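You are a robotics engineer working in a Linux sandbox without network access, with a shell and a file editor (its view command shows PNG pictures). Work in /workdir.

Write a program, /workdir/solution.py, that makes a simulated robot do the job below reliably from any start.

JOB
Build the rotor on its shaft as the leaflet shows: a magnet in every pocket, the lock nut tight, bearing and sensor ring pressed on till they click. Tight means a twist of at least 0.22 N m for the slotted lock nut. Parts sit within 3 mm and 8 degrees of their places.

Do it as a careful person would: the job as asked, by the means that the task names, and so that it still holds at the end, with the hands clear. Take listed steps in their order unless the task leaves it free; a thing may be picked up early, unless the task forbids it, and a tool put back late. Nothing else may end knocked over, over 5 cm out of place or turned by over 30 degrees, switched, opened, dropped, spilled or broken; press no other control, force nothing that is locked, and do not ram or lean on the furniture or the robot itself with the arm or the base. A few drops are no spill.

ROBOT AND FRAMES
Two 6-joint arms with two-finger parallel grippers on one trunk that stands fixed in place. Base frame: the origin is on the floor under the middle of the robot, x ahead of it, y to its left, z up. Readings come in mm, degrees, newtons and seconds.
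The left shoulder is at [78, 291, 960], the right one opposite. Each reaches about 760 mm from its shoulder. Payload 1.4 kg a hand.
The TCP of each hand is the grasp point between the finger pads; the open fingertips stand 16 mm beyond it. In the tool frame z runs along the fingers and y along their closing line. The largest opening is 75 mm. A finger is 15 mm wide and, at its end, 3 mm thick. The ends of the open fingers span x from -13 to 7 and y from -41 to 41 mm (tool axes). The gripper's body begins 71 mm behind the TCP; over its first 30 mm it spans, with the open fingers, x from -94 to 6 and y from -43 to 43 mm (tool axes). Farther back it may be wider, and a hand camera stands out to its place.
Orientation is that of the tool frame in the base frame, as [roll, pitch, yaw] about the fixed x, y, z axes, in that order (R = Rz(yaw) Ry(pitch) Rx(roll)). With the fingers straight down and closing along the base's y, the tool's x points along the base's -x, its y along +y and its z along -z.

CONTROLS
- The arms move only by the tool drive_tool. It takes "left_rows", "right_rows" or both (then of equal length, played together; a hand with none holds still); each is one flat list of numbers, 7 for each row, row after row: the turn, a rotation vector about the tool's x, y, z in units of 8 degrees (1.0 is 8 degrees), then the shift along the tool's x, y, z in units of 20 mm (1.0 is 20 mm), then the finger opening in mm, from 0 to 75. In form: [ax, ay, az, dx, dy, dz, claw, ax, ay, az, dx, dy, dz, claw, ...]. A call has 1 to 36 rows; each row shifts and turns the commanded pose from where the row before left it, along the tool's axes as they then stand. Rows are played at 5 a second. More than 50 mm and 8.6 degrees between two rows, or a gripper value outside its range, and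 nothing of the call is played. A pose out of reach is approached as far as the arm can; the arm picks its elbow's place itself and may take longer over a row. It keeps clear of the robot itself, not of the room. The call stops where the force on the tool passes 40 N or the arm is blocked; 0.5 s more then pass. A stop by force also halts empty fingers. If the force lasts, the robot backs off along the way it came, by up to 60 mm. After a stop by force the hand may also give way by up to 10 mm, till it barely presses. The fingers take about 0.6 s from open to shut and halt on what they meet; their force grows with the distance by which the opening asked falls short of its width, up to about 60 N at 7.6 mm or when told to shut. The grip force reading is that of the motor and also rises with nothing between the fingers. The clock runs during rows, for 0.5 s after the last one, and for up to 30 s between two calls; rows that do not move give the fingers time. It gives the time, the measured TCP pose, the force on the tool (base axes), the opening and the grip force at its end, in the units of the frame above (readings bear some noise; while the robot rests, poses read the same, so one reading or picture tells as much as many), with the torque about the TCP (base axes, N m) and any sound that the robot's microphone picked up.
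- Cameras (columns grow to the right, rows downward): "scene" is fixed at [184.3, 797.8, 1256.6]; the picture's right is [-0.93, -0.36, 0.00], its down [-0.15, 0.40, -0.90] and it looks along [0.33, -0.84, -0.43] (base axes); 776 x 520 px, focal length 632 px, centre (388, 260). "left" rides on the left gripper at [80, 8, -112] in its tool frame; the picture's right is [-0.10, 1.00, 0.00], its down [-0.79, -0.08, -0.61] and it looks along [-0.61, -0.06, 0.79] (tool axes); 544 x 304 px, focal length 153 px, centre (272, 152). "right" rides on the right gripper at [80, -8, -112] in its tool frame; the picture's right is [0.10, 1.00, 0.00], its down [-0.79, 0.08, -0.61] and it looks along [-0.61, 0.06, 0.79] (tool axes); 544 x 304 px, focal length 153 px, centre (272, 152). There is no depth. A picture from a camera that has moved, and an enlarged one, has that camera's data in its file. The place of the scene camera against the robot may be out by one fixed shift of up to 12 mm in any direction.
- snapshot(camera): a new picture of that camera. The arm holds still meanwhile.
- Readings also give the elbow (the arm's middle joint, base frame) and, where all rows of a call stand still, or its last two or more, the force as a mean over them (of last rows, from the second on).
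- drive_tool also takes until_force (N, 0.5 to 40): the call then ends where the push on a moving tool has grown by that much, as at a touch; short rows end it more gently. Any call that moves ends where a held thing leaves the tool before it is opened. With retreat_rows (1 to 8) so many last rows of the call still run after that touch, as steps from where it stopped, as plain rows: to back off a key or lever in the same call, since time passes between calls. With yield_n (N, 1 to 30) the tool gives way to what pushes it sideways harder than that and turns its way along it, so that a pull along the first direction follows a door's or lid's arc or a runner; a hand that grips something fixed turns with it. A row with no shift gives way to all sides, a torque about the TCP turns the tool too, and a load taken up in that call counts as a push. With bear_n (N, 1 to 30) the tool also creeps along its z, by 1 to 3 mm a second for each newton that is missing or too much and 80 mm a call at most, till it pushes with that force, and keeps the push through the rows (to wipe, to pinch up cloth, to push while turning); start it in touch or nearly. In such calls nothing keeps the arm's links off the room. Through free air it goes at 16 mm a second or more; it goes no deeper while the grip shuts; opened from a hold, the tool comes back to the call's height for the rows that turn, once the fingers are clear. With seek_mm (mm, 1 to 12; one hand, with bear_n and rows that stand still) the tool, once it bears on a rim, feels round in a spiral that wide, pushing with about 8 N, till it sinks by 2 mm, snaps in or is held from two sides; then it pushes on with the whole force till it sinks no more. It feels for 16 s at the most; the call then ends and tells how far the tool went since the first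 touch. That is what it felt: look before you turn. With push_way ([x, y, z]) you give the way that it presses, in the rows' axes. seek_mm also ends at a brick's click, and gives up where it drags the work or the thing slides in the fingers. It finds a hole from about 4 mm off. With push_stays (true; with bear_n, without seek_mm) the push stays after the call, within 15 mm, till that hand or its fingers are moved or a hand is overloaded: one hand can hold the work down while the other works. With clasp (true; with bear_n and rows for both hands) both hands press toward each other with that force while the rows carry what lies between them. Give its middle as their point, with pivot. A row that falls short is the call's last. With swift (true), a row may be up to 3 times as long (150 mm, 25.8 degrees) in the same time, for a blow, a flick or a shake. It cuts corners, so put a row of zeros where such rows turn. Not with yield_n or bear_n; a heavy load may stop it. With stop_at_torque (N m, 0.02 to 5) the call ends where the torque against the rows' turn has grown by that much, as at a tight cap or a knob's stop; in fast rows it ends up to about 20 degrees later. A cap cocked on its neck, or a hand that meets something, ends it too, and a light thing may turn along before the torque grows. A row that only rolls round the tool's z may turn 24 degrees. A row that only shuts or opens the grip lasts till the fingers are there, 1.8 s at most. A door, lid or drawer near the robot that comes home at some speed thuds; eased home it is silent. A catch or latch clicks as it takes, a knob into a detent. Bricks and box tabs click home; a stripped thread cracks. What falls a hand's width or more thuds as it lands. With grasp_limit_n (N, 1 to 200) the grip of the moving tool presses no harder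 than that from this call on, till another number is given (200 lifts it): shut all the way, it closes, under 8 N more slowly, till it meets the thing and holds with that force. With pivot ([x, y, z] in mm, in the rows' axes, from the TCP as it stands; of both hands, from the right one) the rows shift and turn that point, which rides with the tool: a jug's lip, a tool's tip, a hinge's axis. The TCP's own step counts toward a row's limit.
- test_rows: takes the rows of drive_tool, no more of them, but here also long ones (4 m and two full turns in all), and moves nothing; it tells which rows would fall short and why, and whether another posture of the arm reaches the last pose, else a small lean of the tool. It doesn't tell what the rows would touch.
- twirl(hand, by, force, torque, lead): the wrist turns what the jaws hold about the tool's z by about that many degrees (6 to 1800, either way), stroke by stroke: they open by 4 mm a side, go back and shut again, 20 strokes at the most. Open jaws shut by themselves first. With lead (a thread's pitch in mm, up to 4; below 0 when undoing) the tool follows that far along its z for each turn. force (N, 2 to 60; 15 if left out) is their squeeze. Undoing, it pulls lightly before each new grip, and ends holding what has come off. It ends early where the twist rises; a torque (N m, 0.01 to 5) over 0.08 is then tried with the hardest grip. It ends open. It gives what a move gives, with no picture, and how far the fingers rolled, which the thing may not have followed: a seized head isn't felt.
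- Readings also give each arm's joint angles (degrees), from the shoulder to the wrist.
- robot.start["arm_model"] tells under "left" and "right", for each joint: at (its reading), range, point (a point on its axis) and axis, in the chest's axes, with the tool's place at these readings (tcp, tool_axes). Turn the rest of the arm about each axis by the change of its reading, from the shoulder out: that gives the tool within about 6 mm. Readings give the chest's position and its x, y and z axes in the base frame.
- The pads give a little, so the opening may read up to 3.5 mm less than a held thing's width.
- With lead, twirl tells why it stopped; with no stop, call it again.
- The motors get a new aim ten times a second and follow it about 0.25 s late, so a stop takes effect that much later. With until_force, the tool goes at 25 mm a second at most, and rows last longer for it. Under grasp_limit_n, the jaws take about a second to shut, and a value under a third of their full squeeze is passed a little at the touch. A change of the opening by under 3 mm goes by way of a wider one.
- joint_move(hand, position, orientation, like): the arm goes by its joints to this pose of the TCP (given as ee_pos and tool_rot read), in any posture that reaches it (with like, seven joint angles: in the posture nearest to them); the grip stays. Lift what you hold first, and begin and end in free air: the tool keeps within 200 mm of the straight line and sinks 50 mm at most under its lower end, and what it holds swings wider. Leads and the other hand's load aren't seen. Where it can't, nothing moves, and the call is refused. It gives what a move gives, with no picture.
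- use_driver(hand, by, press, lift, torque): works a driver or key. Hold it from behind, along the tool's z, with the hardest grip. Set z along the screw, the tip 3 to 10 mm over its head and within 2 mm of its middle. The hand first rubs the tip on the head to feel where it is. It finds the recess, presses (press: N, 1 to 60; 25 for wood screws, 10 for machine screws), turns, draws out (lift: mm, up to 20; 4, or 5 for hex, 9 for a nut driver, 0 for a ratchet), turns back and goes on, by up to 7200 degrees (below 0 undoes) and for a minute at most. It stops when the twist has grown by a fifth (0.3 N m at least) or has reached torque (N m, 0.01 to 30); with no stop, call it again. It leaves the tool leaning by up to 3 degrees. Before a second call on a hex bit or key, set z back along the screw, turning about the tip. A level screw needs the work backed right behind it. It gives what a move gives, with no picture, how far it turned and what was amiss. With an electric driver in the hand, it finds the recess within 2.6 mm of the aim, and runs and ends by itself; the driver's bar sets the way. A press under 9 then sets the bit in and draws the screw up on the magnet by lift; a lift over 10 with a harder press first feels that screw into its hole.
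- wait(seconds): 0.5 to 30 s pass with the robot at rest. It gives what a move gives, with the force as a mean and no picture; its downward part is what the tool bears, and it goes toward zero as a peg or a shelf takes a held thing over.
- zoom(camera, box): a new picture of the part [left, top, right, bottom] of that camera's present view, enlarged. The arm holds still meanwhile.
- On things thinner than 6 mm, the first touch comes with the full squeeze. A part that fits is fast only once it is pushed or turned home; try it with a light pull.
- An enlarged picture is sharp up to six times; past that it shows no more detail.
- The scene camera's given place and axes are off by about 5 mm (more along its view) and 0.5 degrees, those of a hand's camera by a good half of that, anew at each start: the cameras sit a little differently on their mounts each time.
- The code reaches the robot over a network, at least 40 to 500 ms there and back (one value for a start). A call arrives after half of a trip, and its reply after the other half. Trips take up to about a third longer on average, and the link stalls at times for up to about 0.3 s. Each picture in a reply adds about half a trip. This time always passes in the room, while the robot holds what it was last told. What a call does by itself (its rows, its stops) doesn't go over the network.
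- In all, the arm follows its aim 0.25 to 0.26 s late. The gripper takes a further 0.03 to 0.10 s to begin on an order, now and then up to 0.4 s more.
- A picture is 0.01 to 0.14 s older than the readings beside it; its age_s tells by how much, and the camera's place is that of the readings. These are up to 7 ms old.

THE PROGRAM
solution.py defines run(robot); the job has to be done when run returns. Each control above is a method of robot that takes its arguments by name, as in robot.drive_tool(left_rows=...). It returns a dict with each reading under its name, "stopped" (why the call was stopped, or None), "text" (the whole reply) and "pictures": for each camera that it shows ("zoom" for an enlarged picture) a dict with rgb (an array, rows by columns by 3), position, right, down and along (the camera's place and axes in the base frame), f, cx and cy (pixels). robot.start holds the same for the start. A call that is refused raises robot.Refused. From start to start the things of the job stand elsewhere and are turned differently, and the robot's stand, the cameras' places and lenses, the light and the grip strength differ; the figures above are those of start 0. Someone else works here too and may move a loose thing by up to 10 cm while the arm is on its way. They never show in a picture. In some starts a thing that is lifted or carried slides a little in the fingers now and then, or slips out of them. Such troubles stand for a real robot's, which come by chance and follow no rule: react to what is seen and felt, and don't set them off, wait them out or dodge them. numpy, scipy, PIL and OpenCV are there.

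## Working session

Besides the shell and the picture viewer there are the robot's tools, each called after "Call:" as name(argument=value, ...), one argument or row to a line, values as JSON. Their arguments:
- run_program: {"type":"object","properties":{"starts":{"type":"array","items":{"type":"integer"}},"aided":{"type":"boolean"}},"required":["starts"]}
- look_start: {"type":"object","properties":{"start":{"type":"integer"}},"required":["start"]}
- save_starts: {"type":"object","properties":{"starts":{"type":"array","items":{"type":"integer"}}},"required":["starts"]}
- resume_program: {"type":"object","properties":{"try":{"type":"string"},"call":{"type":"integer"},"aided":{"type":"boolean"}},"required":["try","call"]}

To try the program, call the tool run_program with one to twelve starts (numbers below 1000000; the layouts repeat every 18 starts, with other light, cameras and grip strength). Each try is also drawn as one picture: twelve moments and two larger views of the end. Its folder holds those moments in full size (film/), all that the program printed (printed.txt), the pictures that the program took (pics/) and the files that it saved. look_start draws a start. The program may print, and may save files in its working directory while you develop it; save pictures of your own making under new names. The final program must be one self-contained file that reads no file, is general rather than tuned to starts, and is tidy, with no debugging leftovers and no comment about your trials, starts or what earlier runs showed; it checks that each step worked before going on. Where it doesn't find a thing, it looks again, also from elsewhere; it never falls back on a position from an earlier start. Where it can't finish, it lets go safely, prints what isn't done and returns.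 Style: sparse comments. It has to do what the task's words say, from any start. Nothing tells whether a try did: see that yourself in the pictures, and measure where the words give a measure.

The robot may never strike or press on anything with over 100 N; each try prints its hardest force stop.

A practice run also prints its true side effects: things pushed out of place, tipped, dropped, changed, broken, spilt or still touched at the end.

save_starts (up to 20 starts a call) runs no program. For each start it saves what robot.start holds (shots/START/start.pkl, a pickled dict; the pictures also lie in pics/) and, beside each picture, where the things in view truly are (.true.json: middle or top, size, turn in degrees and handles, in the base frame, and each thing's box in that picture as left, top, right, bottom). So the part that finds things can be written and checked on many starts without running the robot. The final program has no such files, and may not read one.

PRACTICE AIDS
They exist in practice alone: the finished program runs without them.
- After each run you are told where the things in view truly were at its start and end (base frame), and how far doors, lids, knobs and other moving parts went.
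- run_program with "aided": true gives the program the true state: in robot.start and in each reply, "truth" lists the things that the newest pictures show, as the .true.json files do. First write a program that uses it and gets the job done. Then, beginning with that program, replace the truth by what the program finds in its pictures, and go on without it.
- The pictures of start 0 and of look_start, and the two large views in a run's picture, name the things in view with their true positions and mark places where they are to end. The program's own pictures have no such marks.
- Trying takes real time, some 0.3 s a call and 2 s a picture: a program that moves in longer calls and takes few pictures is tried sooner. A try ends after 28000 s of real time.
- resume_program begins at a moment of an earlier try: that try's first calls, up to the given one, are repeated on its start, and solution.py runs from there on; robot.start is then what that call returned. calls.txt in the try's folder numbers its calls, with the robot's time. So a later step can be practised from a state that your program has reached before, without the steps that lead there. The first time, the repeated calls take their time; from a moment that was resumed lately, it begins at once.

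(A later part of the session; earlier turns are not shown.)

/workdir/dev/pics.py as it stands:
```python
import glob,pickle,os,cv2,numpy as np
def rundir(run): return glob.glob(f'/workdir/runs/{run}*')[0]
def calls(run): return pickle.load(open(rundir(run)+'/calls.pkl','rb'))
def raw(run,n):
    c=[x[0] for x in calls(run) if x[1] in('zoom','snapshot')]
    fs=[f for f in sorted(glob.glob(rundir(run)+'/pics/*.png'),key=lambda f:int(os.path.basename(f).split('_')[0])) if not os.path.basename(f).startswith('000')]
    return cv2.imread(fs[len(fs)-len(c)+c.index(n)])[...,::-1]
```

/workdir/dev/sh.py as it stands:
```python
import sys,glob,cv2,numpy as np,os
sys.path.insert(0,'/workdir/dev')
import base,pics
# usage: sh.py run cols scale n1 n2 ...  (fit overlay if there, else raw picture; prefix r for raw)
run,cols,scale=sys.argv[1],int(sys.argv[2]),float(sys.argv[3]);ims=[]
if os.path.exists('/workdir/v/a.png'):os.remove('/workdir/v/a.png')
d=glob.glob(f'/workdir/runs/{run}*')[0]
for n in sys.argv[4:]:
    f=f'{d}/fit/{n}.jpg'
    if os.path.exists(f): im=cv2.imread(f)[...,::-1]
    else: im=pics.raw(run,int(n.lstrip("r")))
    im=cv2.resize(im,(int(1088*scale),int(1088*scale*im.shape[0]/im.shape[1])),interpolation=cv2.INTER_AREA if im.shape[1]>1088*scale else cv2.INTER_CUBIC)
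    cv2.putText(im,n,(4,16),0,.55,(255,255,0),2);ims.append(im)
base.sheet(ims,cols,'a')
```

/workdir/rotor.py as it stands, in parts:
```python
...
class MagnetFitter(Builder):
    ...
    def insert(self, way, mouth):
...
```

```bash
cd /workdir; cat src/f_job.py
```

```text
# ---------------------------------------------------------------- the bench

NEEDED = {"tray": 2, "stack": 2, "disc": 2, "bearing": 1, "ring": 1, "nut": 1}
LEAST_SCORE = {"ring": 0.5, "tray": 0.8, "magnet": 0.52}


class Part:
    def __init__(self, kind, pose):
        self.kind, self.pose = kind, pose
        self.shape = FIXTURE if kind == "fixture" else SHAPES[kind]
        self.built, self.lost = kind == "fixture", False
        self.tray, self.slot = None, None
        self.empty = list(range(6)) if kind == "stack" else []
        self.tried = []

    @property
    def middle(self):
        return apply(self.pose, UP * self.shape.height / 2)

    @property
    def spot(self):
        return self.middle[:2]

    @property
    def askew(self):
        return tilt_of(self.pose) > 5

    def lose(self):
        self.lost, self.tray = True, None

    def outer_points(self):
        return apply(self.pose, self.shape.cloud()[::7])


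def levelled(M, z=TABLE):
    return upright(M[0, 3], M[1, 3], z, yaw_of(M))


def zoom_box(view, points, most=6.0):
    uv = view.project(points)
    low, high = uv.min(0), uv.max(0)
    half = view.size / 2 * np.clip(((high - low) / view.size).max(), 1 / most, 1)
    middle = np.clip((low + high) / 2, half, view.size - half)
    return [float(x) for x in (*(middle - half), *(middle + half))]


def padded(points, pad):
    return np.vstack([points + pad * d for d in np.vstack([np.eye(3), -np.eye(3)])])


class Bench:
    """What stands where, and the two arms that work on it."""

    def __init__(self, robot):
        self.robot = robot
        self.arms = {side: Arm(robot, side) for side in SHOULDER}
        self.arms["left"].other, self.arms["right"].other = self.arms["right"], self.arms["left"]
        self.lens = {name: View(picture) for name, picture in robot.start["pictures"].items()}
        u, _, vt = np.linalg.svd(self.lens["scene"].camera[:3, :3])
        self.lens["scene"].camera[:3, :3] = u @ vt
        self.parts, self.fixture, self.leaflet, self.table = [], None, None, None

    def all(self, kind, built=False):
        return [p for p in self.parts if p.kind == kind and p.built == built]

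    def standing(self):
        held = [arm.held for arm in self.arms.values()]
        return [p for p in self.parts if p not in held and not p.lost]

    def off_table(self, spots):
        return (spots @ self.table[:, :2].T + self.table[:, 2]).max(-1)

    # ---- looking

    def look(self, camera, points=None, most=6.0):
        """A picture from this camera, enlarged on the given points."""
        lens, arm = self.lens[camera], self.arms.get(camera)
        if arm:
            lens.camera = arm.pose @ arm.mount
        if points is None:
            picture = self.robot.snapshot(camera=camera)["pictures"][camera]
        else:
            picture = self.robot.zoom(camera=camera, box=zoom_box(lens, points, most))["pictures"]["zoom"]
        view = View(picture, lens.camera.copy())
        if arm:
            view.blockers.append((HandShape(arm.width), arm.pose))
        for other in self.arms.values():
            if other is not arm:
                view.blockers += other.blockers()
        if self.leaflet is not None:
            view.blockers.append((Leaflet(), self.leaflet))
        return view

    def blockers(self, *but):
        return [(p.shape, p.pose) for p in self.parts if p not in but and not p.lost]

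    def identify(self, camera, kind, spot):
        """Takes a close look at a place, and gives the pose if a thing of this kind lies there."""
        part = Part(kind, upright(*spot, TABLE))
        variants, symmetry = turns(part.shape.symmetry, 6), part.shape.symmetry
        if kind == "magnet":
            variants = [V @ frame(UP * height / 2) @ base @ frame(-MAGNET_MIDDLE)
                        for V in turns(symmetry, 10) for base, height in zip(LYING, MAGNET_SIZE)]
        view = self.look(camera, padded(part.outer_points(), 25), 6 if kind == "magnet" else 4)
        sigma = [25, 25, 3 if self.leaflet is not None else 10, 1, 1, 10] if kind != "magnet" else [5] * 6
        fit = locate(view, part.shape, part.pose, sigma, 16, variants, self.blockers(), 6)
        whole = len(part.shape.edges(apply(inv(fit.pose), view.camera[:3, 3])))
        if fit.score < LEAST_SCORE.get(kind, 0.62) or fit.count < (0.85 if kind == "tray" else 0.6) * whole:
            return None
        if kind == "nut" and locate(view, SHAPES["bearing"], fit.pose, sigma, 4).score > fit.score:
            return None
        others = [p for p in self.standing() if p.kind != "magnet"]
        return None if any(norm(p.spot - fit.pose[:2, 3]) < p.shape.radius + 8 for p in others) else fit.pose

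    def search(self, camera, kind, view):
        """The poses of things of this kind that the camera shows and that are not known yet."""
        for spot in candidates(view, tint_map(view), kind, 25 if kind == "magnet" else 5):
            if view.blocked(np.array([[*spot, TABLE + LOOKS[kind][3]]]), view.blockers + self.blockers()).any():
                continue
            if any(norm(p.spot - spot) < (12 if p.kind == "magnet" else 25) for p in self.standing()):
                continue
            pose = self.identify(camera, kind, spot)
            if pose is not None:
                yield pose

    def missing(self):
        return [kind for kind, n in NEEDED.items() if sum(p.kind == kind for p in self.parts) < n]

    def viewpoints(self):
        """Moves the arms from one lookout to the next, giving the camera that has a new view."""
        yield "scene"
        for x, y, z, yaw in ((330, 200, 1010, -25), (330, 380, 1010, 20), (480, 200, 960, 0), (430, 60, 990, -10),
                             (470, 380, 940, -45)):
            for side, sign in (("left", 1), ("right", -1)):
                arm = self.arms[side]
                q = arm.solve(frame((x, y * sign, z), leaning(yaw * sign, 0 if x < 400 else 15)))
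                if margin(q) > 2 and not arm.held:
                    self.travel(arm, q, 0)
                    yield side
            yield "scene"

    def survey(self):
        for arm in self.arms.values():
            arm.jump(self.park_joints(arm))
            arm.settle()
        for camera in self.viewpoints():
            pose = next(self.search(camera, "fixture", self.look(camera)), None)
            if pose is not None:
                break
        else:
            raise Trouble("the fixture was not found")
        self.fixture = Part("fixture", pose)
        self.parts = [self.fixture]
        views = self.calibrate()
        views.append(self.look("scene"))
        self.leaflet, _ = find_leaflet([(view, tint_map(view)) for view in views])
        self.table = find_table(views)
        note("TABLE", GRID[self.off_table(GRID) < 0].min(0), GRID[self.off_table(GRID) < 0].max(0))
        for camera in self.viewpoints():
            view = self.look(camera)
            for kind in self.missing():
                for pose in self.search(camera, kind, view):
                    self.parts.append(Part(kind, levelled(pose)))
                    if kind not in self.missing():
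                        break
            if not self.missing():
                break
        else:
            raise Trouble("not found: " + ", ".join(self.missing()))
        for tray in self.all("tray"):
            for slot in TRAY_SLOTS:
                magnet = Part("magnet", tray.pose @ slot)
                magnet.tray, magnet.slot = tray, slot
                self.parts.append(magnet)

    # ---- calibration

    def calibrate_mount(self, arm):
        """Finds the camera's place on the hand from the sight of the open fingers."""
        hand = HandShape(arm.width)
        view = self.look(arm.side, padded(apply(arm.pose, [(0, -50, 16), (0, 50, 16), (0, 0, -35)]), 8), 3)
        view.blockers = []
        fit = locate(view, hand, arm.pose, [5, 5, 5, 0.4, 0.4, 0.4], 12)
        if fit.score > 0.7:
            arm.mount = inv(fit.pose) @ view.camera
        return fit.score > 0.7

    def lookouts(self, arm):
        centre = self.fixture.pose[:3, 3]
        out = bearing_from(arm.side, centre)
        for turn, lean, z, near in ((0, 0, 990, 230), (50, 15, 950, 90), (75, 25, 960, 70), (0, 40, 935, 70),
                                    (-70, 25, 960, 70), (-35, 10, 945, 110), (15, 5, 900, 180)):
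            for back in range(near, 300, 15):
                p = centre - rot_z(out + turn / 2)[:, 0] * back
                q = arm.solve(frame((p[0], p[1], z), leaning(out + turn, lean)))
                if margin(q) > 3:
                    yield q
                    break

    def calibrate(self):
        """Fits each arm's joint errors, and the fixture's pose, to views of the fixture."""
        sightings, close_views, wide_views = [], [], []
        first = self.fixture.pose[:3, 3].copy()
        self.fixture.pose = levelled(self.fixture.pose)
        tilts = [twist([0, 0, 0, a, b, 0]) for a in (-4, -2, 0, 2, 4) for b in (-4, -2, 0, 2, 4)]
        for arm in self.arms.values():
            arm.fingers(75)
            calibrated = False
            for k, q in enumerate(list(self.lookouts(arm))):
                self.travel(arm, q)
                calibrated = calibrated or self.calibrate_mount(arm)
                if k == 0:
                    wide_views.append((arm, arm.joints, self.look(arm.side)))
                pad = 50 if k < 2 else 20
                view = self.look(arm.side, padded(self.fixture.outer_points(), pad), 3)
                fit = locate(view, FIXTURE, self.fixture.pose, [20, 20, 20, 4, 4, 10], pad + 10, turns(90, 6))
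                fit = locate(view, FIXTURE, fit.pose, [20, 20, 20, 4, 4, 10], 8, tilts, keep=4)
                if fit.score > 0.65 and calibrated:
                    sightings.append((arm, arm.joints, inv(arm.pose) @ fit.pose))
                    close_views.append((view, fit.pose))
                    self.adjust(sightings, first[:2])
            if sum(s[0] is arm for s in sightings) < 3:
                raise Trouble(f"the {arm.side} camera gets no clear view of the fixture")
        self.fixture.pose = self.fixture.pose @ upright(0, 0, 0, self.key_turn(close_views))
        self.park(arm)
        view = self.look("scene", padded(self.fixture.outer_points(), 30), 4)
        fit = locate(view, FIXTURE, self.fixture.pose, [12, 12, 12, 0.5, 0.5, 0.5], 25)
        if fit.score > 0.65 and fit.count > 150:
            self.lens["scene"].camera[:3, 3] += (self.fixture.pose - fit.pose)[:3, 3]
        for arm, q, view in wide_views:
            view.camera = arm.pose_at(q) @ arm.mount
        return [view for _, _, view in wide_views]

    def adjust(self, sightings, rough_spot):
        arms = list(self.arms.values())

        def misfit(x):
            errors = dict(zip(arms, x[3:].reshape(2, -1)))
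            rows = [(x[:2] - rough_spot) / 15] + [e / ERROR_SPREAD for e in errors.values()]
            rows += [(arm.pose_at(FINGERS_DOWN, e) - forward(arm.side, FINGERS_DOWN))[:3, 3] / 3 for arm, e in errors.items()]
            for arm, q, seen in sightings:
                d = untwist(inv(upright(x[0], x[1], TABLE, x[2])) @ arm.pose_at(q, errors[arm]) @ seen)
                d = np.r_[d[:5], wrap(d[5], 90)] / [0.6, 0.6, 0.5, 0.15, 0.15, 0.2]
                rows.append(d / (1 + d * d / 9) ** 0.25)
            return np.concatenate(rows)

        start = np.r_[self.fixture.spot, yaw_of(self.fixture.pose), arms[0].errors, arms[1].errors]
        x = least_squares(misfit, start, x_scale="jac", max_nfev=10).x
        self.fixture.pose = upright(x[0], x[1], TABLE, x[2])
        arms[0].errors, arms[1].errors = x[3:].reshape(2, -1)
        note("CAL", x[:3], arms[0].errors[[0, 1, 2, 3, 4, 5, 18, 19, 20]], arms[1].errors[[0, 1, 2, 3, 4, 5, 18, 19, 20]])

    def key_turn(self, close_views):
        """Which of the four gaps between the bolts the shaft's black key faces."""
        darkness = {turn: [0.4] for turn in (0, 90, 180, 270)}
        key = np.array([(10.2, 0, z) for z in range(60, 106, 5)])
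        for view, seen in close_views:
            base = apply(seen, circle(33, 14)[:, :3])
            light = np.median(view.sample(view.rgb, view.project(base)))
            for turn, marks in darkness.items():
                M = seen @ upright(0, 0, 0, turn - 90 * round(wrap(yaw_of(seen) - yaw_of(self.fixture.pose)) / 90))
                P = apply(M, key)
                P = P[~view.blocked(P, view.blockers + [(Cylinder(8.7, 38, 116), M)], 0.6)]
                if len(P) > 3:
                    marks.append(np.mean(view.sample(view.rgb, view.project(P)).mean(1) < 0.4 * light))
        return max(darkness, key=lambda turn: np.mean(darkness[turn]))

    # ---- getting about

    def obstacles(self, *but):
        clouds = [apply(p.pose, p.shape.cloud()) for p in self.standing() if p not in but]
        if self.leaflet is not None:
            rim = [LEAFLET_SLOPE * t + [0, s * LEAFLET_HALF, 0] for s in (-1, 1) for t in range(0, 306, 8)]
            clouds.append(apply(self.leaflet, rim))
        return np.vstack(clouds) if clouds else np.zeros((0, 3))

    def floor(self, spot):
        """The height of whatever is uppermost at this spot."""
        cloud = self.obstacles()
        return cloud[norm(cloud[:, :2] - spot, axis=1) < 4.5, 2].max(initial=TABLE)

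    def clearance(self, M, width, cloud, load=None):
        """Room between the hand at this pose and the things; the hand's body counts as 5 mm larger."""
        hand = HandShape(width)
        P = apply(inv(M), cloud)
        P = P[(abs(P - [0, 0, -85]) < [130, 90, 145]).all(1)]
        room = [25.0, room_to_stand(M)]
        if len(P):
            room += [hull.distance(P - shift).min() for hull, shift in hand.pieces]
            room += [hull.distance(P).min() - 5 for hull, _ in hand.body]
        corners = apply(M, hand.corners())
        room.append(corners[-32:, 2].min() - TABLE - 2)
        if load is not None:
            carried = apply(M, load)
            corners = np.vstack([corners, carried])
            if len(P):
                room.append(norm(P[:, None] - load[None], axis=2).min() - 5)
        if self.leaflet is not None:
            room.append(Leaflet.face.distance(apply(inv(self.leaflet), corners)).min() - 3)
        return min(room)

    def park_joints(self, arm):
        return PARK + [35 if arm.side == "left" else -35, 0, 0, 0, 0, 0]

    def parked(self, arm):
        return abs(arm.joints - self.park_joints(arm)).max() < 6

    def park(self, arm):
        if not self.parked(arm):
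            self.follow_route(arm, self.park_joints(arm))

    def travel(self, arm, goal, opening=None):
        """Takes the arm through free air to these joint angles, with the other one out of the way."""
        if margin(goal) < -2:
            raise Trouble("a pose is out of reach")
        for other in self.arms.values():
            if other is not arm:
                self.park(other)
        self.follow_route(arm, goal, opening)

    def follow_route(self, arm, goal, opening=None):
        def lifted(q, z):
            p = arm.pose_at(q)[:3, 3] - SHOULDER[arm.side]
            return q - [0, max(0.0, math.degrees((z - SHOULDER[arm.side][2] - p[2]) / norm(p))), 0, 0, 0, 0]

        def drawn_in(q):
            return np.r_[q[0], PARK[1:4], q[4:]]

        start, cloud = arm.joints, self.obstacles()
        load = apply(arm.grip, arm.held.shape.cloud()[::23]) if arm.held else None
        widths = arm.width, arm.width if opening is None else opening

        def room(q, share):
            M = arm.pose_at(q)
            rooms = [self.clearance(M, width, cloud, load) for width in {widths[int(share > k)] for k in (0.25, 0.75)}]
            return min(*rooms, M[2, 3] - TABLE - 35)

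        routes = [[goal]] + [[lifted(start, z), lifted(goal, z), goal] for z in (860, 950, 1010)]
        routes += [[lifted(start, z), drawn_in(start), drawn_in(goal), lifted(goal, z), goal] for z in (950, 0)]
        ends, best = (room(start, 0), room(goal, 1)), None
        for route in routes:
            path = [q for a, b in itertools.pairwise([start] + route)
                    for q in np.linspace(a, b, int(abs((b - a) * [1, 1, 0.7, 0.5, 0.4, 0.3]).max() / 1.5) + 2)[1:]]
            places = np.array([forward(arm.side, q)[:3, 3] for q in [start] + path])
            gone = np.cumsum(norm(np.diff(places, axis=0), axis=1))
            wanted = np.minimum(20, np.minimum(ends[0] + 0.15 * gone, ends[1] + 0.15 * (gone[-1] - gone))) - 2
            spare = min(room(q, share) - w for q, share, w in zip(path, gone / (gone[-1] + 1e-6), wanted))
            if best is None or spare > best[0]:
                best = spare, path
            if spare >= 0:
                break
        try:
            arm.follow(best[1], opening=opening)
        except Stopped:
            arm.jump(lifted(arm.q, 960))
            arm.settle()
            raise
        if not arm.held:
            with contextlib.suppress(self.robot.Refused):
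                arm.jump(arm.aim)
```

```bash
cd /workdir; python3 dev/sh.py 047_start92 3 0.5 r284 r287 r289 r294 r299 r302 r305 2>&1 | tail -3; sed -n 300,345p runs/047_start92/calls.txt | awk '{print $1,$4}' | tr '\n' ' '; sed -n 100,125p runs/047_start92/log.txt | cut -c1-200
```

```text
300 drive_tool 301 joint_move 302 zoom 303 drive_tool 304 joint_move 305 zoom 306 drive_tool 307 joint_move 308 snapshot 309 zoom 310 drive_tool 311 joint_move 312 snapshot 313 zoom 314 zoom 315 zoom 316 drive_tool 317 joint_move 318 drive_tool 319 joint_move 320 snapshot 321 drive_tool 322 joint_move 323 drive_tool 324 joint_move 325 zoom 326 drive_tool 327 joint_move 328 zoom 329 drive_tool 330 joint_move 331 zoom 332 drive_tool 333 joint_move 334 zoom 335 drive_tool 336 joint_move 337 zoom 338 drive_tool 339 joint_move 340 zoom 341 drive_tool 342 joint_move 343 zoom 344 drive_tool 345 joint_move [284] PLAN stack 9.370827496759732 left 35 58.0 71.25940634448145 -90.10026514585995 False
[292] width 57.2
[295] TEXT drive_tool stopped in row 12 (left hand): the held thing left the tool; the commanded pose is now the measured one | left joints allow a turn about the tool's z of: [230.0, -10.0] / stopped
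[295] TROUBLE a stack slipped out of the left hand | real 432 sim 491
[295] CHECKPOINT  real 432
[305] FOUND stack 0.3028223588570291 [492.55 100.04 750.32] 29.10771911329535
[331] FOUND stack 0.3075393586537566 [533.28  97.3  762.87] 5.119054509539722
[340] FOUND stack 0.2243244457940439 [532.77 102.41 736.92] 2.9287204881239304
[349] FOUND stack 0.2177511934111796 [533.86 100.95 759.19] 1.9519034203674888
[358] FOUND stack 0.162159806139248 [560.03 111.05 755.52] 42.954627089121104
[367] FOUND stack 0.13004248622479814 [419.38 249.56 728.5 ] 0.5988526286251812
[378] FOUND stack 0.10548471306339183 [432.13 -66.82 747.67] 1.0796477782146519
[389] FOUND stack 0.09157909518485094 [424.66 353.06 743.66] 1.3258325165200777
[400] FOUND stack 0.11836253741777979 [ 443.71 -158.16  745.17] 1.6652124656864895
[473] FOUND stack 0.19803305247309408 [474.15 108.21 760.15] 48.833190224097116
[498] FOUND stack 0.2913312807436002 [529.35 100.41 765.6 ] 2.9368709460762896
[507] FOUND stack 0.26595488483036106 [544.22 108.47 737.15] 20.732250088246623
[516] FOUND stack 0.2579467924062909 [533.97 102.21 759.41] 0.5734882822075911
[525] FOUND stack 0.0813344010971949 [575.34 118.44 759.24] 0.21525632340349837
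[534] FOUND stack 0.14559425267379741 [419.88 249.68 728.43] 0.5875897233807772
[545] FOUND stack 0.2546476207750585 [459.71 -69.21 722.13] 28.138705778127253
[556] FOUND stack 0.09479089672914126 [424.71 353.36 743.55] 1.5131436035434842
[567] FOUND stack 0.10038196817570189 [ 445.06 -157.55  743.89] 2.70998155295116
[629] STOPPED a stack was not found again
```

```bash
cd /workdir; cat src/g_pick.py
```

```text
# ---------------------------------------------------------------- picking up and setting down

# height, setback and aside place the fingertips' corner, from the middle of the part's foot
Grip = collections.namedtuple("Grip", "width opening height setback squeeze weight aside", defaults=[0.0])
Way = collections.namedtuple("Way", "cost arm lean grip heading")
Plan = collections.namedtuple("Plan", "cost pick put stage")

GRIPS = {"disc": Grip(58.0, 75, 1.8, 2.0, 40, 1.5), "stack": Grip(58.0, 75, 14.0, 2.0, 60, 3.6),
         "nut": Grip(30.0, 44, 3.2, 3.0, 60, 0.4), "bearing": Grip(32.0, 46, 2.5, 3.0, 60, 0.4),
         "ring": Grip(34.0, 48, 2.5, 3.0, 60, 0.1), "magnet": Grip(16.6, 27, 14.5, 1.2, 60, 0.1)}
FACE_GRIP = Grip(4.6, 16, 14.5, 4.0, 60, 0.1)
GRIP_ANGLES = {"disc": (10, 360), "stack": (10, 360), "magnet": (90, 180)}  # step and period
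LEANS = range(5, 56, 5)
HOVER = 50.0
RELAY_COST = 14.0
AWKWARD = 8.0
BORES = {"disc": 9.1, "stack": 9.1, "nut": 8.2, "bearing": 6.0, "ring": 4.5}
FINGER_CORNER = np.array([FINGER_EDGE, 0, FINGER_TIP])
SHUT_TIPS = np.vstack([np.linspace(a, b, 30) for s in (-1, 1) for a, b in itertools.combinations(FINGERS[s][0].corners, 2)])


def hand_on(grip, lean):
    """The tool's pose on an upright part whose x is along the hand's heading."""
    R = leaning(0, lean)
    return frame([-grip.setback, grip.aside, grip.height] - R @ FINGER_CORNER, R)


def facing(pose, way):
    return upright(*pose[:3, 3], way.heading)


def hand_at(pose, way):
    return facing(pose, way) @ hand_on(way.grip, way.lean)


def hooked(R, bore):
    """How deep the shut fingertips can sink into a bore, and the tool's pose then, from the bore's mouth."""
    P = SHUT_TIPS @ R.T
    for depth in (5, 4, 3, 2, 1):
        level = P[:, 2].min() + depth
        sunk = P[P[:, 2] < level, :2]
        middle = (sunk.min(0) + sunk.max(0)) / 2
        if norm(sunk - middle, axis=1).max() < 0.85 * bore:
            break
    return depth, frame(-np.r_[middle, level], R)


def cheapest(ways):
    return min((way.cost for way in ways.values()), default=math.inf)


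def squared(grip):
    """A magnet's pose in the hand once the pads have pressed its sides square to them."""
    k = np.argmax(abs(grip[1, :3]))
    R = rot(np.degrees(np.cross(grip[:3, k], [0, np.sign(grip[1, k]), 0]))) @ grip[:3, :3]
    return frame(apply(grip, MAGNET_MIDDLE) * [1, 0, 1], R) @ frame(-MAGNET_MIDDLE)


def charged(ways, extra):
    return {key: way._replace(cost=way.cost + extra(way)) for key, way in ways.items()}


def repeats(way, tried):
    """A charge for ways that resemble those that came to nothing."""
    return sum(4.0 for t in tried if t.arm is way.arm and abs(t.lean - way.lean) < 8 and abs(wrap(t.heading - way.heading)) < 20)


def paired(ways_out, ways_in, weight=2.0):
    """The cheapest pair of ways that hold the part alike, or None."""
    plans = [Plan(ways_out[k].cost + weight * ways_in[k].cost, ways_out[k], ways_in[k], None)
             for k in ways_out if k in ways_in]
    return min(plans, key=lambda p: p.cost, default=None)


class Picker(Bench):

    def strain(self, arm, M, heading, rise):
        """How awkward this tool pose is, up to rise mm above it; infinite if out of reach."""
        aside = wrap(heading - bearing_from(arm.side, M[:3, 3]))
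        qs = [None] if abs(aside) > 115 else [arm.solve(raised(M, dz)) for dz in (0, rise)]
        spare = min(map(margin, qs))
        if spare < 3 or room_to_stand(M) < 3:
            return math.inf
        return (aside / 55) ** 2 + max(0.0, 10 - spare) ** 2 / 15 + (max(0.0, 52 - min(q[2] for q in qs)) / 7) ** 2

    def crowding(self, M, width, cloud, least):
        room = min(self.clearance(raised(M, dz), width, cloud) for dz in (0, 12, 30))
        return math.inf if room < least else max(0.0, least + 7 - room) ** 2 / 12

    def ways(self, kind, pose, cloud, rise=HOVER, stance=None, known=None):
        """The best way to hold a part at this pose, for each arm, lean and angle between hand and part.

        stance(facing, grip) gives the part's pose, the fingers' opening and the least room, if not the usual ones.
        """
        step, period = GRIP_ANGLES.get(kind, (10, 10))
        best, known = {}, {} if known is None else known
        for angle, lean in itertools.product(range(0, 360, step), LEANS):
            grip = FACE_GRIP if kind == "magnet" and angle % 180 else GRIPS[kind]
            heading = yaw_of(pose) + angle
            name = grip, round(heading) % 360, lean
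            if name not in known:
                at = upright(*pose[:3, 3], heading)
                at, width, least = stance(at, grip) if stance else (at, grip.opening, 1.0)
                M = at @ hand_on(grip, lean)
                costs = np.array([self.strain(arm, M, heading, rise) for arm in self.arms.values()])
                if costs.min() < math.inf:
                    crowding = self.crowding(M, width, cloud, least)
                    if crowding == math.inf and not stance:
                        grip = grip._replace(opening=grip.width + 6)
                        crowding = 6 + self.crowding(M, grip.opening, cloud, 0.5)
                    costs += crowding + (max(0, lean - 30) / 14) ** 2
                known[name] = grip, costs
            grip, costs = known[name]
            for arm, cost in zip(self.arms.values(), costs):
                key = arm, lean, angle % period
                if cost < (best[key].cost if key in best else math.inf):
                    best[key] = Way(cost, arm, lean, grip, heading)
        return best

    def ways_out(self, part):
        return charged(self.ways(part.kind, part.pose, self.obstacles(part)), lambda way: repeats(way, part.tried))

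    def free_spots(self, part):
        """Clear places well inside the table's edge, some within reach of both arms."""
        view = self.look("scene")
        view.blockers += self.blockers()
        strays = cv2.erode((bareness(view) < 0).astype(np.uint8), np.ones((3, 3), np.uint8)) > 0
        spots = lattice(range(300, 600, 15), range(-450, 451, 15))
        spots = spots[self.off_table(spots) < -60]
        room = cKDTree(np.vstack([self.obstacles(part)[:, :2], GRID[strays & (self.off_table(GRID) < -15)]])).query(spots)[0]
        wanted = 35 + GRIPS[part.kind].opening / 2
        anchors = [(400, y) for y in (0, 110, -110, 280, -280)]
        return [spots[np.argmin(norm(spots - a, axis=1) + 20 * (wanted - room).clip(0))] for a in anchors]

    def plan(self, part, ways_in):
        """How to hold the part for its goal: at once, or after setting it down elsewhere."""
        ways_out = self.ways_out(part)
        best = paired(ways_out, ways_in)
        if best and best.cost < RELAY_COST + 2 * cheapest(ways_in):
            return best
        cloud = self.obstacles(part)
        for spot in self.free_spots(part):
            known = {}
            for yaw in range(0, GRIP_ANGLES.get(part.kind, (10, 10))[1], 10):
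                stage = upright(*spot, TABLE, yaw)
                ways = self.ways(part.kind, stage, cloud, known=known)
                first, second = paired(ways_out, ways, 1), paired(ways, ways_in)
                cost = first.cost + second.cost + RELAY_COST if first and second else math.inf
                if cost < (best.cost if best else math.inf):
                    best = Plan(cost, first.pick, first.put, stage)
        if best is None:
            raise Trouble(f"a {part.kind} lies where no hand can take it")
        return best

    def sight_tray(self, view, tray, span):
        """A groove in the tray's sides looks like its rim; inside the true rim the top is evenly light."""
        sigma, blockers = [span, span, 3, 0.7, 0.7, span / 2], self.blockers(tray)

        def merit(fit):
            P = apply(fit.pose, TRAY_BORDER)
            uv = view.project(P)
            light = view.sample(view.rgb, uv).mean(1)[view.inside(uv) & ~view.blocked(P, view.blockers + blockers)]
            return fit.score + (np.mean(light > 0.88 * np.median(light)) if len(light) else 0)

        first = locate(view, SLOTTED_TRAY, tray.pose, sigma, span, turns(12, 4) if span > 8 else None, blockers)
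        fit = max((refine([view], SLOTTED_TRAY, first.pose @ frame(d), tray.pose, sigma, blockers, (7, 5, 3, 2, 2))
                   for d in lattice((-5, 0, 5), (-5, 0, 5), [0])), key=merit)
        return fit.pose if fit.score > 0.65 and fit.count > 50 else None

    def move_tray(self, tray, pose):
        tray.pose = pose
        for magnet in self.parts:
            if magnet.tray is tray:
                magnet.pose = pose @ magnet.slot

    def sight(self, arm, part, span=14.0):
        """Measures a resting part from this hand; a magnet on a tray is measured by its tray."""
        if part.tray:
            pose = self.sight_tray(self.look(arm.side, padded(part.tray.outer_points(), span)), part.tray, span)
            if pose is not None:
                self.move_tray(part.tray, pose)
            return pose is not None
        view = self.look(arm.side, padded(part.outer_points(), span + 4), 5)
        variants = turns(part.shape.symmetry, 6) if span > 8 and part.kind != "magnet" else None
        sigma = spread(part.pose, span, 0.7 if part.kind == "magnet" else 1.5, 0.5, 4)
        fit = locate(view, part.shape, part.pose, sigma, span, variants, self.blockers(part), 6)
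        if fit.score < LEAST_SCORE.get(part.kind, 0.62) - 0.07 or fit.count < 40:
            return False
        part.pose = fit.pose if part.askew else levelled(fit.pose, fit.pose[2, 3])
        return True

    def confirm(self, arm, part, span=14.0):
        if not self.sight(arm, part, span):
            (part.tray or part).lose()
            raise Trouble(f"a {part.kind} is not where it was")

    def hooks(self, part, cloud):
        """The best ways to sink shut fingertips into a part's bore, as cost, arm, heading and the tool's pose."""
        mouth, options = apply(part.pose, UP * part.shape.height), []
        for aside, lean, roll in itertools.product(range(-60, 61, 15), range(20, 61, 5), range(-60, 61, 30)):
            depth, M = hooked(leaning(0, lean) @ rot_z(roll), BORES[part.kind])
            for arm in self.arms.values():
                heading = bearing_from(arm.side, mouth) + aside
                hook = upright(*mouth, heading) @ M
                cost = self.strain(arm, hook, heading, HOVER)
                if cost < math.inf:
                    cost += self.crowding(hook, 0, cloud, 1) + (5 - depth) ** 2 + abs(roll) / 30 + lean / 30
                    options.append((cost, arm, heading, hook))
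        return sorted(options, key=lambda o: o[0])[:12]

    def plan_drag(self, part):
        """The best short drag along the table: the cost of taking the part after it, the arm, its pose and the shift."""
        cloud = self.obstacles(part)
        hooks, tree = self.hooks(part, cloud), cKDTree(cloud[:, :2])
        options = [(math.inf, math.inf, None, None, None)]
        for reach, angle in itertools.product((25, 50), range(0, 360, 30)):
            shifts = np.outer(np.linspace(0, reach, 5), rot_z(angle)[:, 0])
            room = tree.query(part.spot + shifts[:, :2])[0] - part.shape.radius
            if room[1:].min() < min(room[0], 3) or self.off_table(part.spot + shifts[-1, :2]) > -45:
                continue
            cost, arm, hook = min(((cost + sum(self.strain(arm, frame(d) @ hook, heading, 35) +
                                               self.crowding(frame(d) @ hook, 0, cloud, 1) for d in shifts[2::2]), arm, hook)
                                   for cost, arm, heading, hook in hooks), key=lambda o: o[0], default=(math.inf, None, None))
            if cost < math.inf:
                after = max(cheapest(self.ways(part.kind, frame(d) @ part.pose, cloud)) for d in shifts[3:])
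                options.append((after + cost / 3 + reach / 50, after, arm, hook, shifts[-1]))
        return min(options, key=lambda o: o[0])[1:]

    def drag_clear(self, part):
        """Draws a part that is hard to take to a better place, with the shut fingertips in its bore."""
        if part.kind not in BORES or part.pose[2, 3] > TABLE + 6 or cheapest(self.ways_out(part)) < AWKWARD:
            return
        cost, arm, hook, shift = self.plan_drag(part)
        note("DRAG", part.kind, cost, arm and (arm.side, shift, arm.solve(hook)))
        if cost >= cheapest(self.ways_out(part)) - 3:
            return
        planned = part.pose[:3, 3]
        self.travel(arm, arm.solve(raised(hook, HOVER)), 0)
        self.confirm(arm, part)
        if norm((part.pose[:3, 3] - planned)[:2]) < 12:
            arm.move(raised(frame(part.pose[:3, 3] - planned) @ hook, 14))
            self.confirm(arm, part, 6)
            hook = frame(part.pose[:3, 3] - planned) @ hook
            self.steer(arm, raised(hook, 8), FINGER_CORNER, 1.0)
            arm.move(raised(hook, -1), 4)
            arm.move(frame(shift - UP) @ hook, 6)
            part.pose = frame(shift) @ part.pose
            arm.rise(35)
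            self.confirm(arm, part)

    def approach(self, part, way):
        """Brings the open hand over the part and measures it; gives the way as it now lies, or None if it has moved."""
        arm, planned = way.arm, part.pose
        self.travel(arm, arm.solve(raised(hand_at(planned, way), HOVER)), way.grip.opening)
        part.tried.append(way)
        self.confirm(arm, part)
        part.tried.pop()
        turn = yaw_of(part.pose @ inv(planned)) if part.kind in GRIP_ANGLES and not part.askew else 0
        if abs(turn) < 6 and norm((part.pose - planned)[:2, 3]) < 10:
            return way._replace(heading=way.heading + turn)

    def fetch(self, part, ways_in):
        """Gets a part into a hand so that it suits one of the ways to put it in; gives that way."""
        for _ in range(6):
            self.drag_clear(part)
            plan = self.plan(part, ways_in)
            note("PLAN", part.kind, plan.cost, plan.pick.arm.side, plan.pick[2], plan.pick.grip.width, plan.pick.heading,
                 plan.put.heading, plan.stage is not None and plan.stage[:2, 3])
            way = self.approach(part, plan.pick)
            if way:
                self.grab(part, way)
                if plan.stage is None:
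                    return plan.put
                self.set_down(way.arm, facing(plan.stage, plan.put))
        raise Trouble(f"a {part.kind} could not be picked up")

    def steer(self, arm, goal, point, within):
        """Brings the tool to the goal, judged at a point in the tool's axes, mostly with the wrist alone."""
        for _ in range(4):
            miss = apply(goal, point) - apply(arm.pose, point)
            turn = rotvec(goal[:3, :3] @ arm.pose[:3, :3].T)
            if norm(miss[:2]) < within and abs(miss[2]) < max(within, 0.8) and norm(turn) < 2:
                return
            if norm(miss[:2]) > 4 or abs(miss[2]) > 4 or norm(turn) > 2:
                arm.move(goal, 8)
            else:
                arm.trim(point, miss, turn[2])

    def headroom(self, p):
        """How far a thing at this place has to rise to be clear of its support and of the shaft."""
        near = self.fixture and norm(p[:2] - self.fixture.spot) < 45
        return max(35.0, TABLE + SHAFT_TOP + 14 - p[2] if near else 0.0)

    def grab(self, part, way):
        """From above the part, closes the fingers on it and lifts it."""
        arm, grip = way.arm, way.grip
        above = part.outer_points()[:, 2].max() - part.pose[2, 3] - grip.height + 5
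        part.tried.append(way)
        arm.move(raised(hand_at(part.pose, way), above))
        if not part.tray:
            (self.sight if part.kind == "magnet" else self.confirm)(arm, part, 6)
        goal = hand_at(part.pose, way)
        if grip.opening < grip.width + 10:
            self.steer(arm, raised(goal, above), FINGER_CORNER, 0.8)
        arm.move(raised(goal, 1.5), 8)
        self.steer(arm, goal, FINGER_CORNER, 1.2)
        if (arm.pose - goal)[2, 3] > 4:
            arm.rise(30)
            part.lose()
            raise Trouble(f"the fingers are held up over a {part.kind}")
        arm.fingers(0, grip.squeeze)
        note("width", arm.width)
        if not max(0.8, grip.width - (3 if part.kind == "magnet" else 5)) < arm.width < grip.width + 1.5:
            part.lose()
            raise Trouble(f"the fingers missed a {part.kind}")
        if part.tray and way.lean <= 35:
            self.sight(arm, part, 5)
        arm.held, arm.grip, arm.weight = part, inv(arm.pose) @ part.pose, grip.weight
        part.tray, part.tried = None, []
        if part.kind == "magnet":
            arm.grip = squared(arm.grip)
        else:
            arm.grip[1, 3] = 0
        arm.rise(self.headroom(part.pose[:3, 3]))
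        self.check_hold(arm, span=6)

    def check_hold(self, arm, view=None, span=2.5):
        """Measures how the held part sits in the fingers."""
        part = arm.held
        part.pose = arm.pose @ arm.grip
        view = view or self.look(arm.side, padded(part.outer_points(), 10), 5)
        if part.kind == "magnet":
            return part.askew or self.check_slide(arm, view)
        across = 0.1 if part.kind == "bearing" else 1.0  # its gleaming rims tell little of its distance
        sigma = [across, across, span, 1.5, 1.5, 0.1 if part.kind == "disc" else 1.5] if not part.askew else [2, 2, span, 6, 6, 2]
        fit = locate(view, part.shape, part.pose, sigma, span, None, self.blockers(part))
        if fit.score < 0.5:
            return False
        part.pose, arm.grip = fit.pose, inv(arm.pose) @ fit.pose
        return True

    def check_slide(self, arm, view):
        """A magnet's mirror faces tell little more than how far it has slid along its length."""
        magnet = arm.held
        slides = [frame((0, 0, dz)) for dz in (0, -2, -4, -6, -8, 2)]
        fit = locate(view, magnet.shape, magnet.pose, [0.3, 0.3, 1.5, 0.3, 0.3, 0.3], 1, slides, self.blockers(magnet), 6)
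        slide = (inv(magnet.pose) @ fit.pose)[2, 3]
        if fit.score > 0.5 and abs(slide) > 1.5:
            arm.grip = arm.grip @ frame((0, 0, slide))
        return fit.score > 0.5

    def set_down(self, arm, place, base=None):
        """Rests the held part at this place, whose x is the hand's heading: on its foot, or on another base."""
        def foot():
            return headed(arm.grip if base is None else arm.grip @ base)

        self.travel(arm, arm.solve(raised(place, 30) @ inv(foot())))
        self.check_hold(arm, span=6)
        arm.move(raised(place, 3) @ inv(foot()), 8)
        for _ in range(3):
            height = (arm.pose @ foot())[2, 3] - TABLE
            if height > -0.3:
                arm.lower(foot()[:3, 3], height + 1.5)
        rest = levelled(arm.pose @ foot()) @ inv(foot()) @ arm.grip
        self.let_go(arm, arm.width + 14).pose = rest
        arm.rise(35)

    def let_go(self, arm, opening):
        part = arm.unload()
        arm.send([arm.rest()] * 5, [0.0] * 2 + [min(float(opening), 75.0)] * 3)
        return part
```

```bash
cd /workdir; python3 dev/sh.py 047_start92 3 0.5 r287 r289 r294 r299 r302 r305 r308 r309 r312 r313 r314 r315 2>&1 | tail -3
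```

```text
(no output)
```

View /workdir/v/a.png

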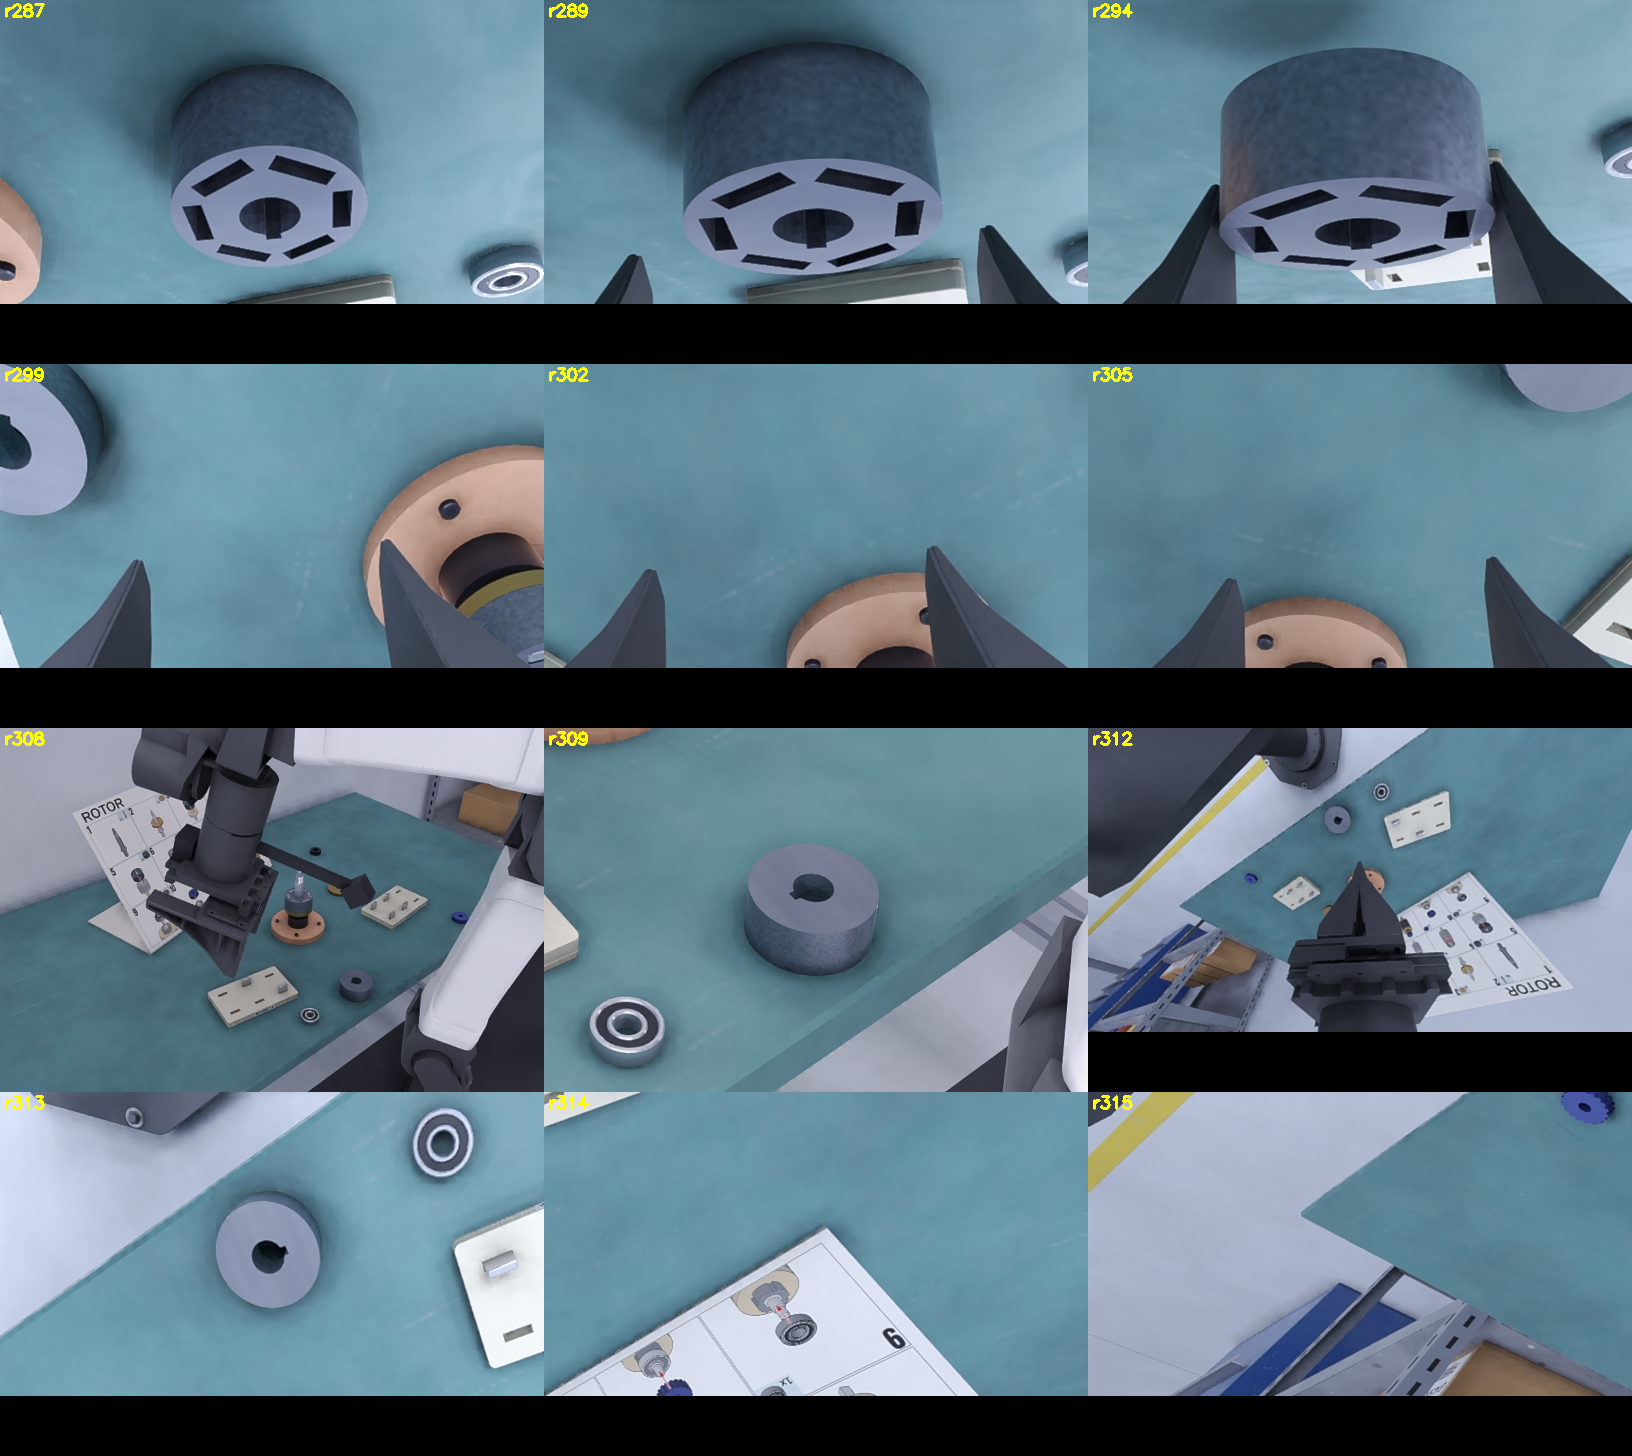

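```bash
cd /workdir; for r in 047_start85 047_start88 047_start90 047_start92; do echo $r; grep -h "DRAG\|TROUBLE\|FOUND\|EARLY\|ASIDE" runs/$r/log.txt | cut -c1-190 | head -6; done; python3 - <<'E'
import sys;sys.path.insert(0,'dev')
import pics,numpy as np
c={x[0]:x for x in pics.calls('047_start92')}
for n in range(291,298):
    e=c[n][3];k=c[n][2]
    print(n,c[n][1],len(k.get('left_rows',[]))//7,{a:b for a,b in k.items() if 'rows' not in a},e.get('left_ee_pos'),e.get('left_tool_rot'),e.get('left_gripper_width'),e.get('left_gripper_force'),e.get('heard'))
print(np.array(c[295][2]['left_rows']).reshape(-1,7).round(2))
E
```

```text
047_start85
047_start88
[70] DRAG disc 0.5108812013665307 ('left', array([21.65, 12.5 ,  0.  ]), array([-22.5 ,  63.06,  68.94,   2.52, -12.71,  17.18]))
[83] EARLY disc
[95] ASIDE 0.0021229168065980382 [405. 120. 740.   0.   0. -30.] False 40.47936969751862
047_start90
[96] EARLY disc
[566] DRAG nut 2.063261852057526 ('right', array([-43.3, -25. ,   0. ]), array([ 18.14,  79.18,  46.41,  -0.37, -11.26, -68.62]))
[577] TROUBLE a nut is not where it was | real 943 sim 969
[587] FOUND nut 0.6586392966754184 [720.22 -80.08 737.57] 0.41695121466089435
[587] DRAG nut 1.8225296731479368 ('right', array([-43.3, -25. ,   0. ]), array([ 19.15,  77.16,  46.56,   1.82, -12.36, -39.42]))
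047_start92
[295] TROUBLE a stack slipped out of the left hand | real 432 sim 491
[305] FOUND stack 0.3028223588570291 [492.55 100.04 750.32] 29.10771911329535
[331] FOUND stack 0.3075393586537566 [533.28  97.3  762.87] 5.119054509539722
[340] FOUND stack 0.2243244457940439 [532.77 102.41 736.92] 2.9287204881239304
[349] FOUND stack 0.2177511934111796 [533.86 100.95 759.19] 1.9519034203674888
[358] FOUND stack 0.162159806139248 [560.03 111.05 755.52] 42.954627089121104
291 drive_tool 4 {} [383.2, 125.2, 768.1] [179.5, 33.6, -110.4] 74.4 0.0 None
292 drive_tool 3 {'grasp_limit_n': 60} [383.4, 124.8, 768.1] [179.6, 33.7, -110.4] 57.2 51.9 None
293 drive_tool 7 {} [385.0, 124.3, 803.1] [179.5, 33.8, -110.5] 57.2 52.6 None
294 zoom 0 {'camera': 'left', 'box': [210.52894539160388, 93.38313050257665, 335.4247510843112, 163.17784544850133]} None None None None None
295 drive_tool 36 {} [419.6, 97.7, 945.5] [-160.3, 25.0, -106.0] 0.0 40.0 None
296 drive_tool 7 {} [409.9, 105.0, 967.8] [-163.3, 26.1, -106.3] 0.0 40.0 None
297 drive_tool 32 {} [405.7, 138.9, 820.5] [-178.5, 4.6, 101.5] 75.1 0.0 None
[[ 0.08  0.02 -0.05 -0.11 -0.05 -0.14  0.  ]
 [ 0.16  0.06 -0.11 -0.23 -0.2  -0.43  0.  ]
 [ 0.2   0.07 -0.14 -0.29 -0.25 -0.55  0.  ]
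 [ 0.24  0.09 -0.17 -0.36 -0.3  -0.67  0.  ]
 [ 0.28  0.1  -0.2  -0.42 -0.35 -0.78  0.  ]
 [ 0.32  0.11 -0.22 -0.47 -0.39 -0.88  0.  ]
 [ 0.35  0.13 -0.25 -0.53 -0.43 -0.98  0.  ]
 [ 0.48  0.31 -0.3  -0.51 -0.93 -1.12  0.  ]
 [-0.37  0.16  0.79  0.52  0.41  0.74  0.  ]
 [-0.08  0.26  0.67  0.15  0.02  0.    0.  ]
 [-0.05  0.28  0.7   0.13  0.01 -0.    0.  ]
 [-0.02  0.3   0.73  0.1  -0.01 -0.01  0.  ]
 [ 0.02  0.31  0.76  0.07 -0.02 -0.01  0.  ]
 [ 0.06  0.31  0.79  0.03 -0.03 -0.02  0.  ]
 [ 0.11  0.31  0.8  -0.01 -0.03 -0.02  0.  ]
 [ 0.15  0.29  0.82 -0.05 -0.03 -0.02  0.  ]
 [ 0.2   0.27  0.83 -0.1  -0.02 -0.02  0.  ]
 [ 0.24  0.24  0.84 -0.14  0.   -0.02  0.  ]
 [ 0.27  0.2   0.84 -0.18  0.02 -0.02  0.  ]
 [ 0.3   0.16  0.84 -0.21  0.05 -0.02  0.  ]
 [ 0.32  0.11  0.84 -0.24  0.09 -0.02  0.  ]
 [ 0.33  0.06  0.84 -0.27  0.12 -0.01  0.  ]
 [ 0.33  0.01  0.83 -0.28  0.16 -0.01  0.  ]
 [ 0.32 -0.04  0.82 -0.29  0.19 -0.01  0.  ]
 [ 0.3  -0.09  0.8  -0.29  0.23 -0.01  0.  ]
 [ 0.28 -0.13  0.78 -0.28  0.25 -0.01  0.  ]
 [ 0.25 -0.16  0.76 -0.26  0.28 -0.01  0.  ]
 [ 0.22 -0.18  0.73 -0.25  0.3  -0.01  0.  ]
 [ 0.19 -0.2   0.7  -0.22  0.31 -0.01  0.  ]
 [ 0.16 -0.21  0.66 -0.2   0.31 -0.02  0.  ]
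 [ 0.12 -0.21  0.63 -0.18  0.31 -0.02  0.  ]
 [ 0.1  -0.21  0.58 -0.15  0.3  -0.02  0.  ]
 [ 0.07 -0.2   0.53 -0.13  0.28 -0.02  0.  ]
 [ 0.05 -0.18  0.48 -0.11  0.26 -0.02  0.  ]
 [ 0.03 -0.16  0.43 -0.09  0.24 -0.02  0.  ]
 [ 0.02 -0.14  0.37 -0.07  0.21 -0.02  0.  ]]
```

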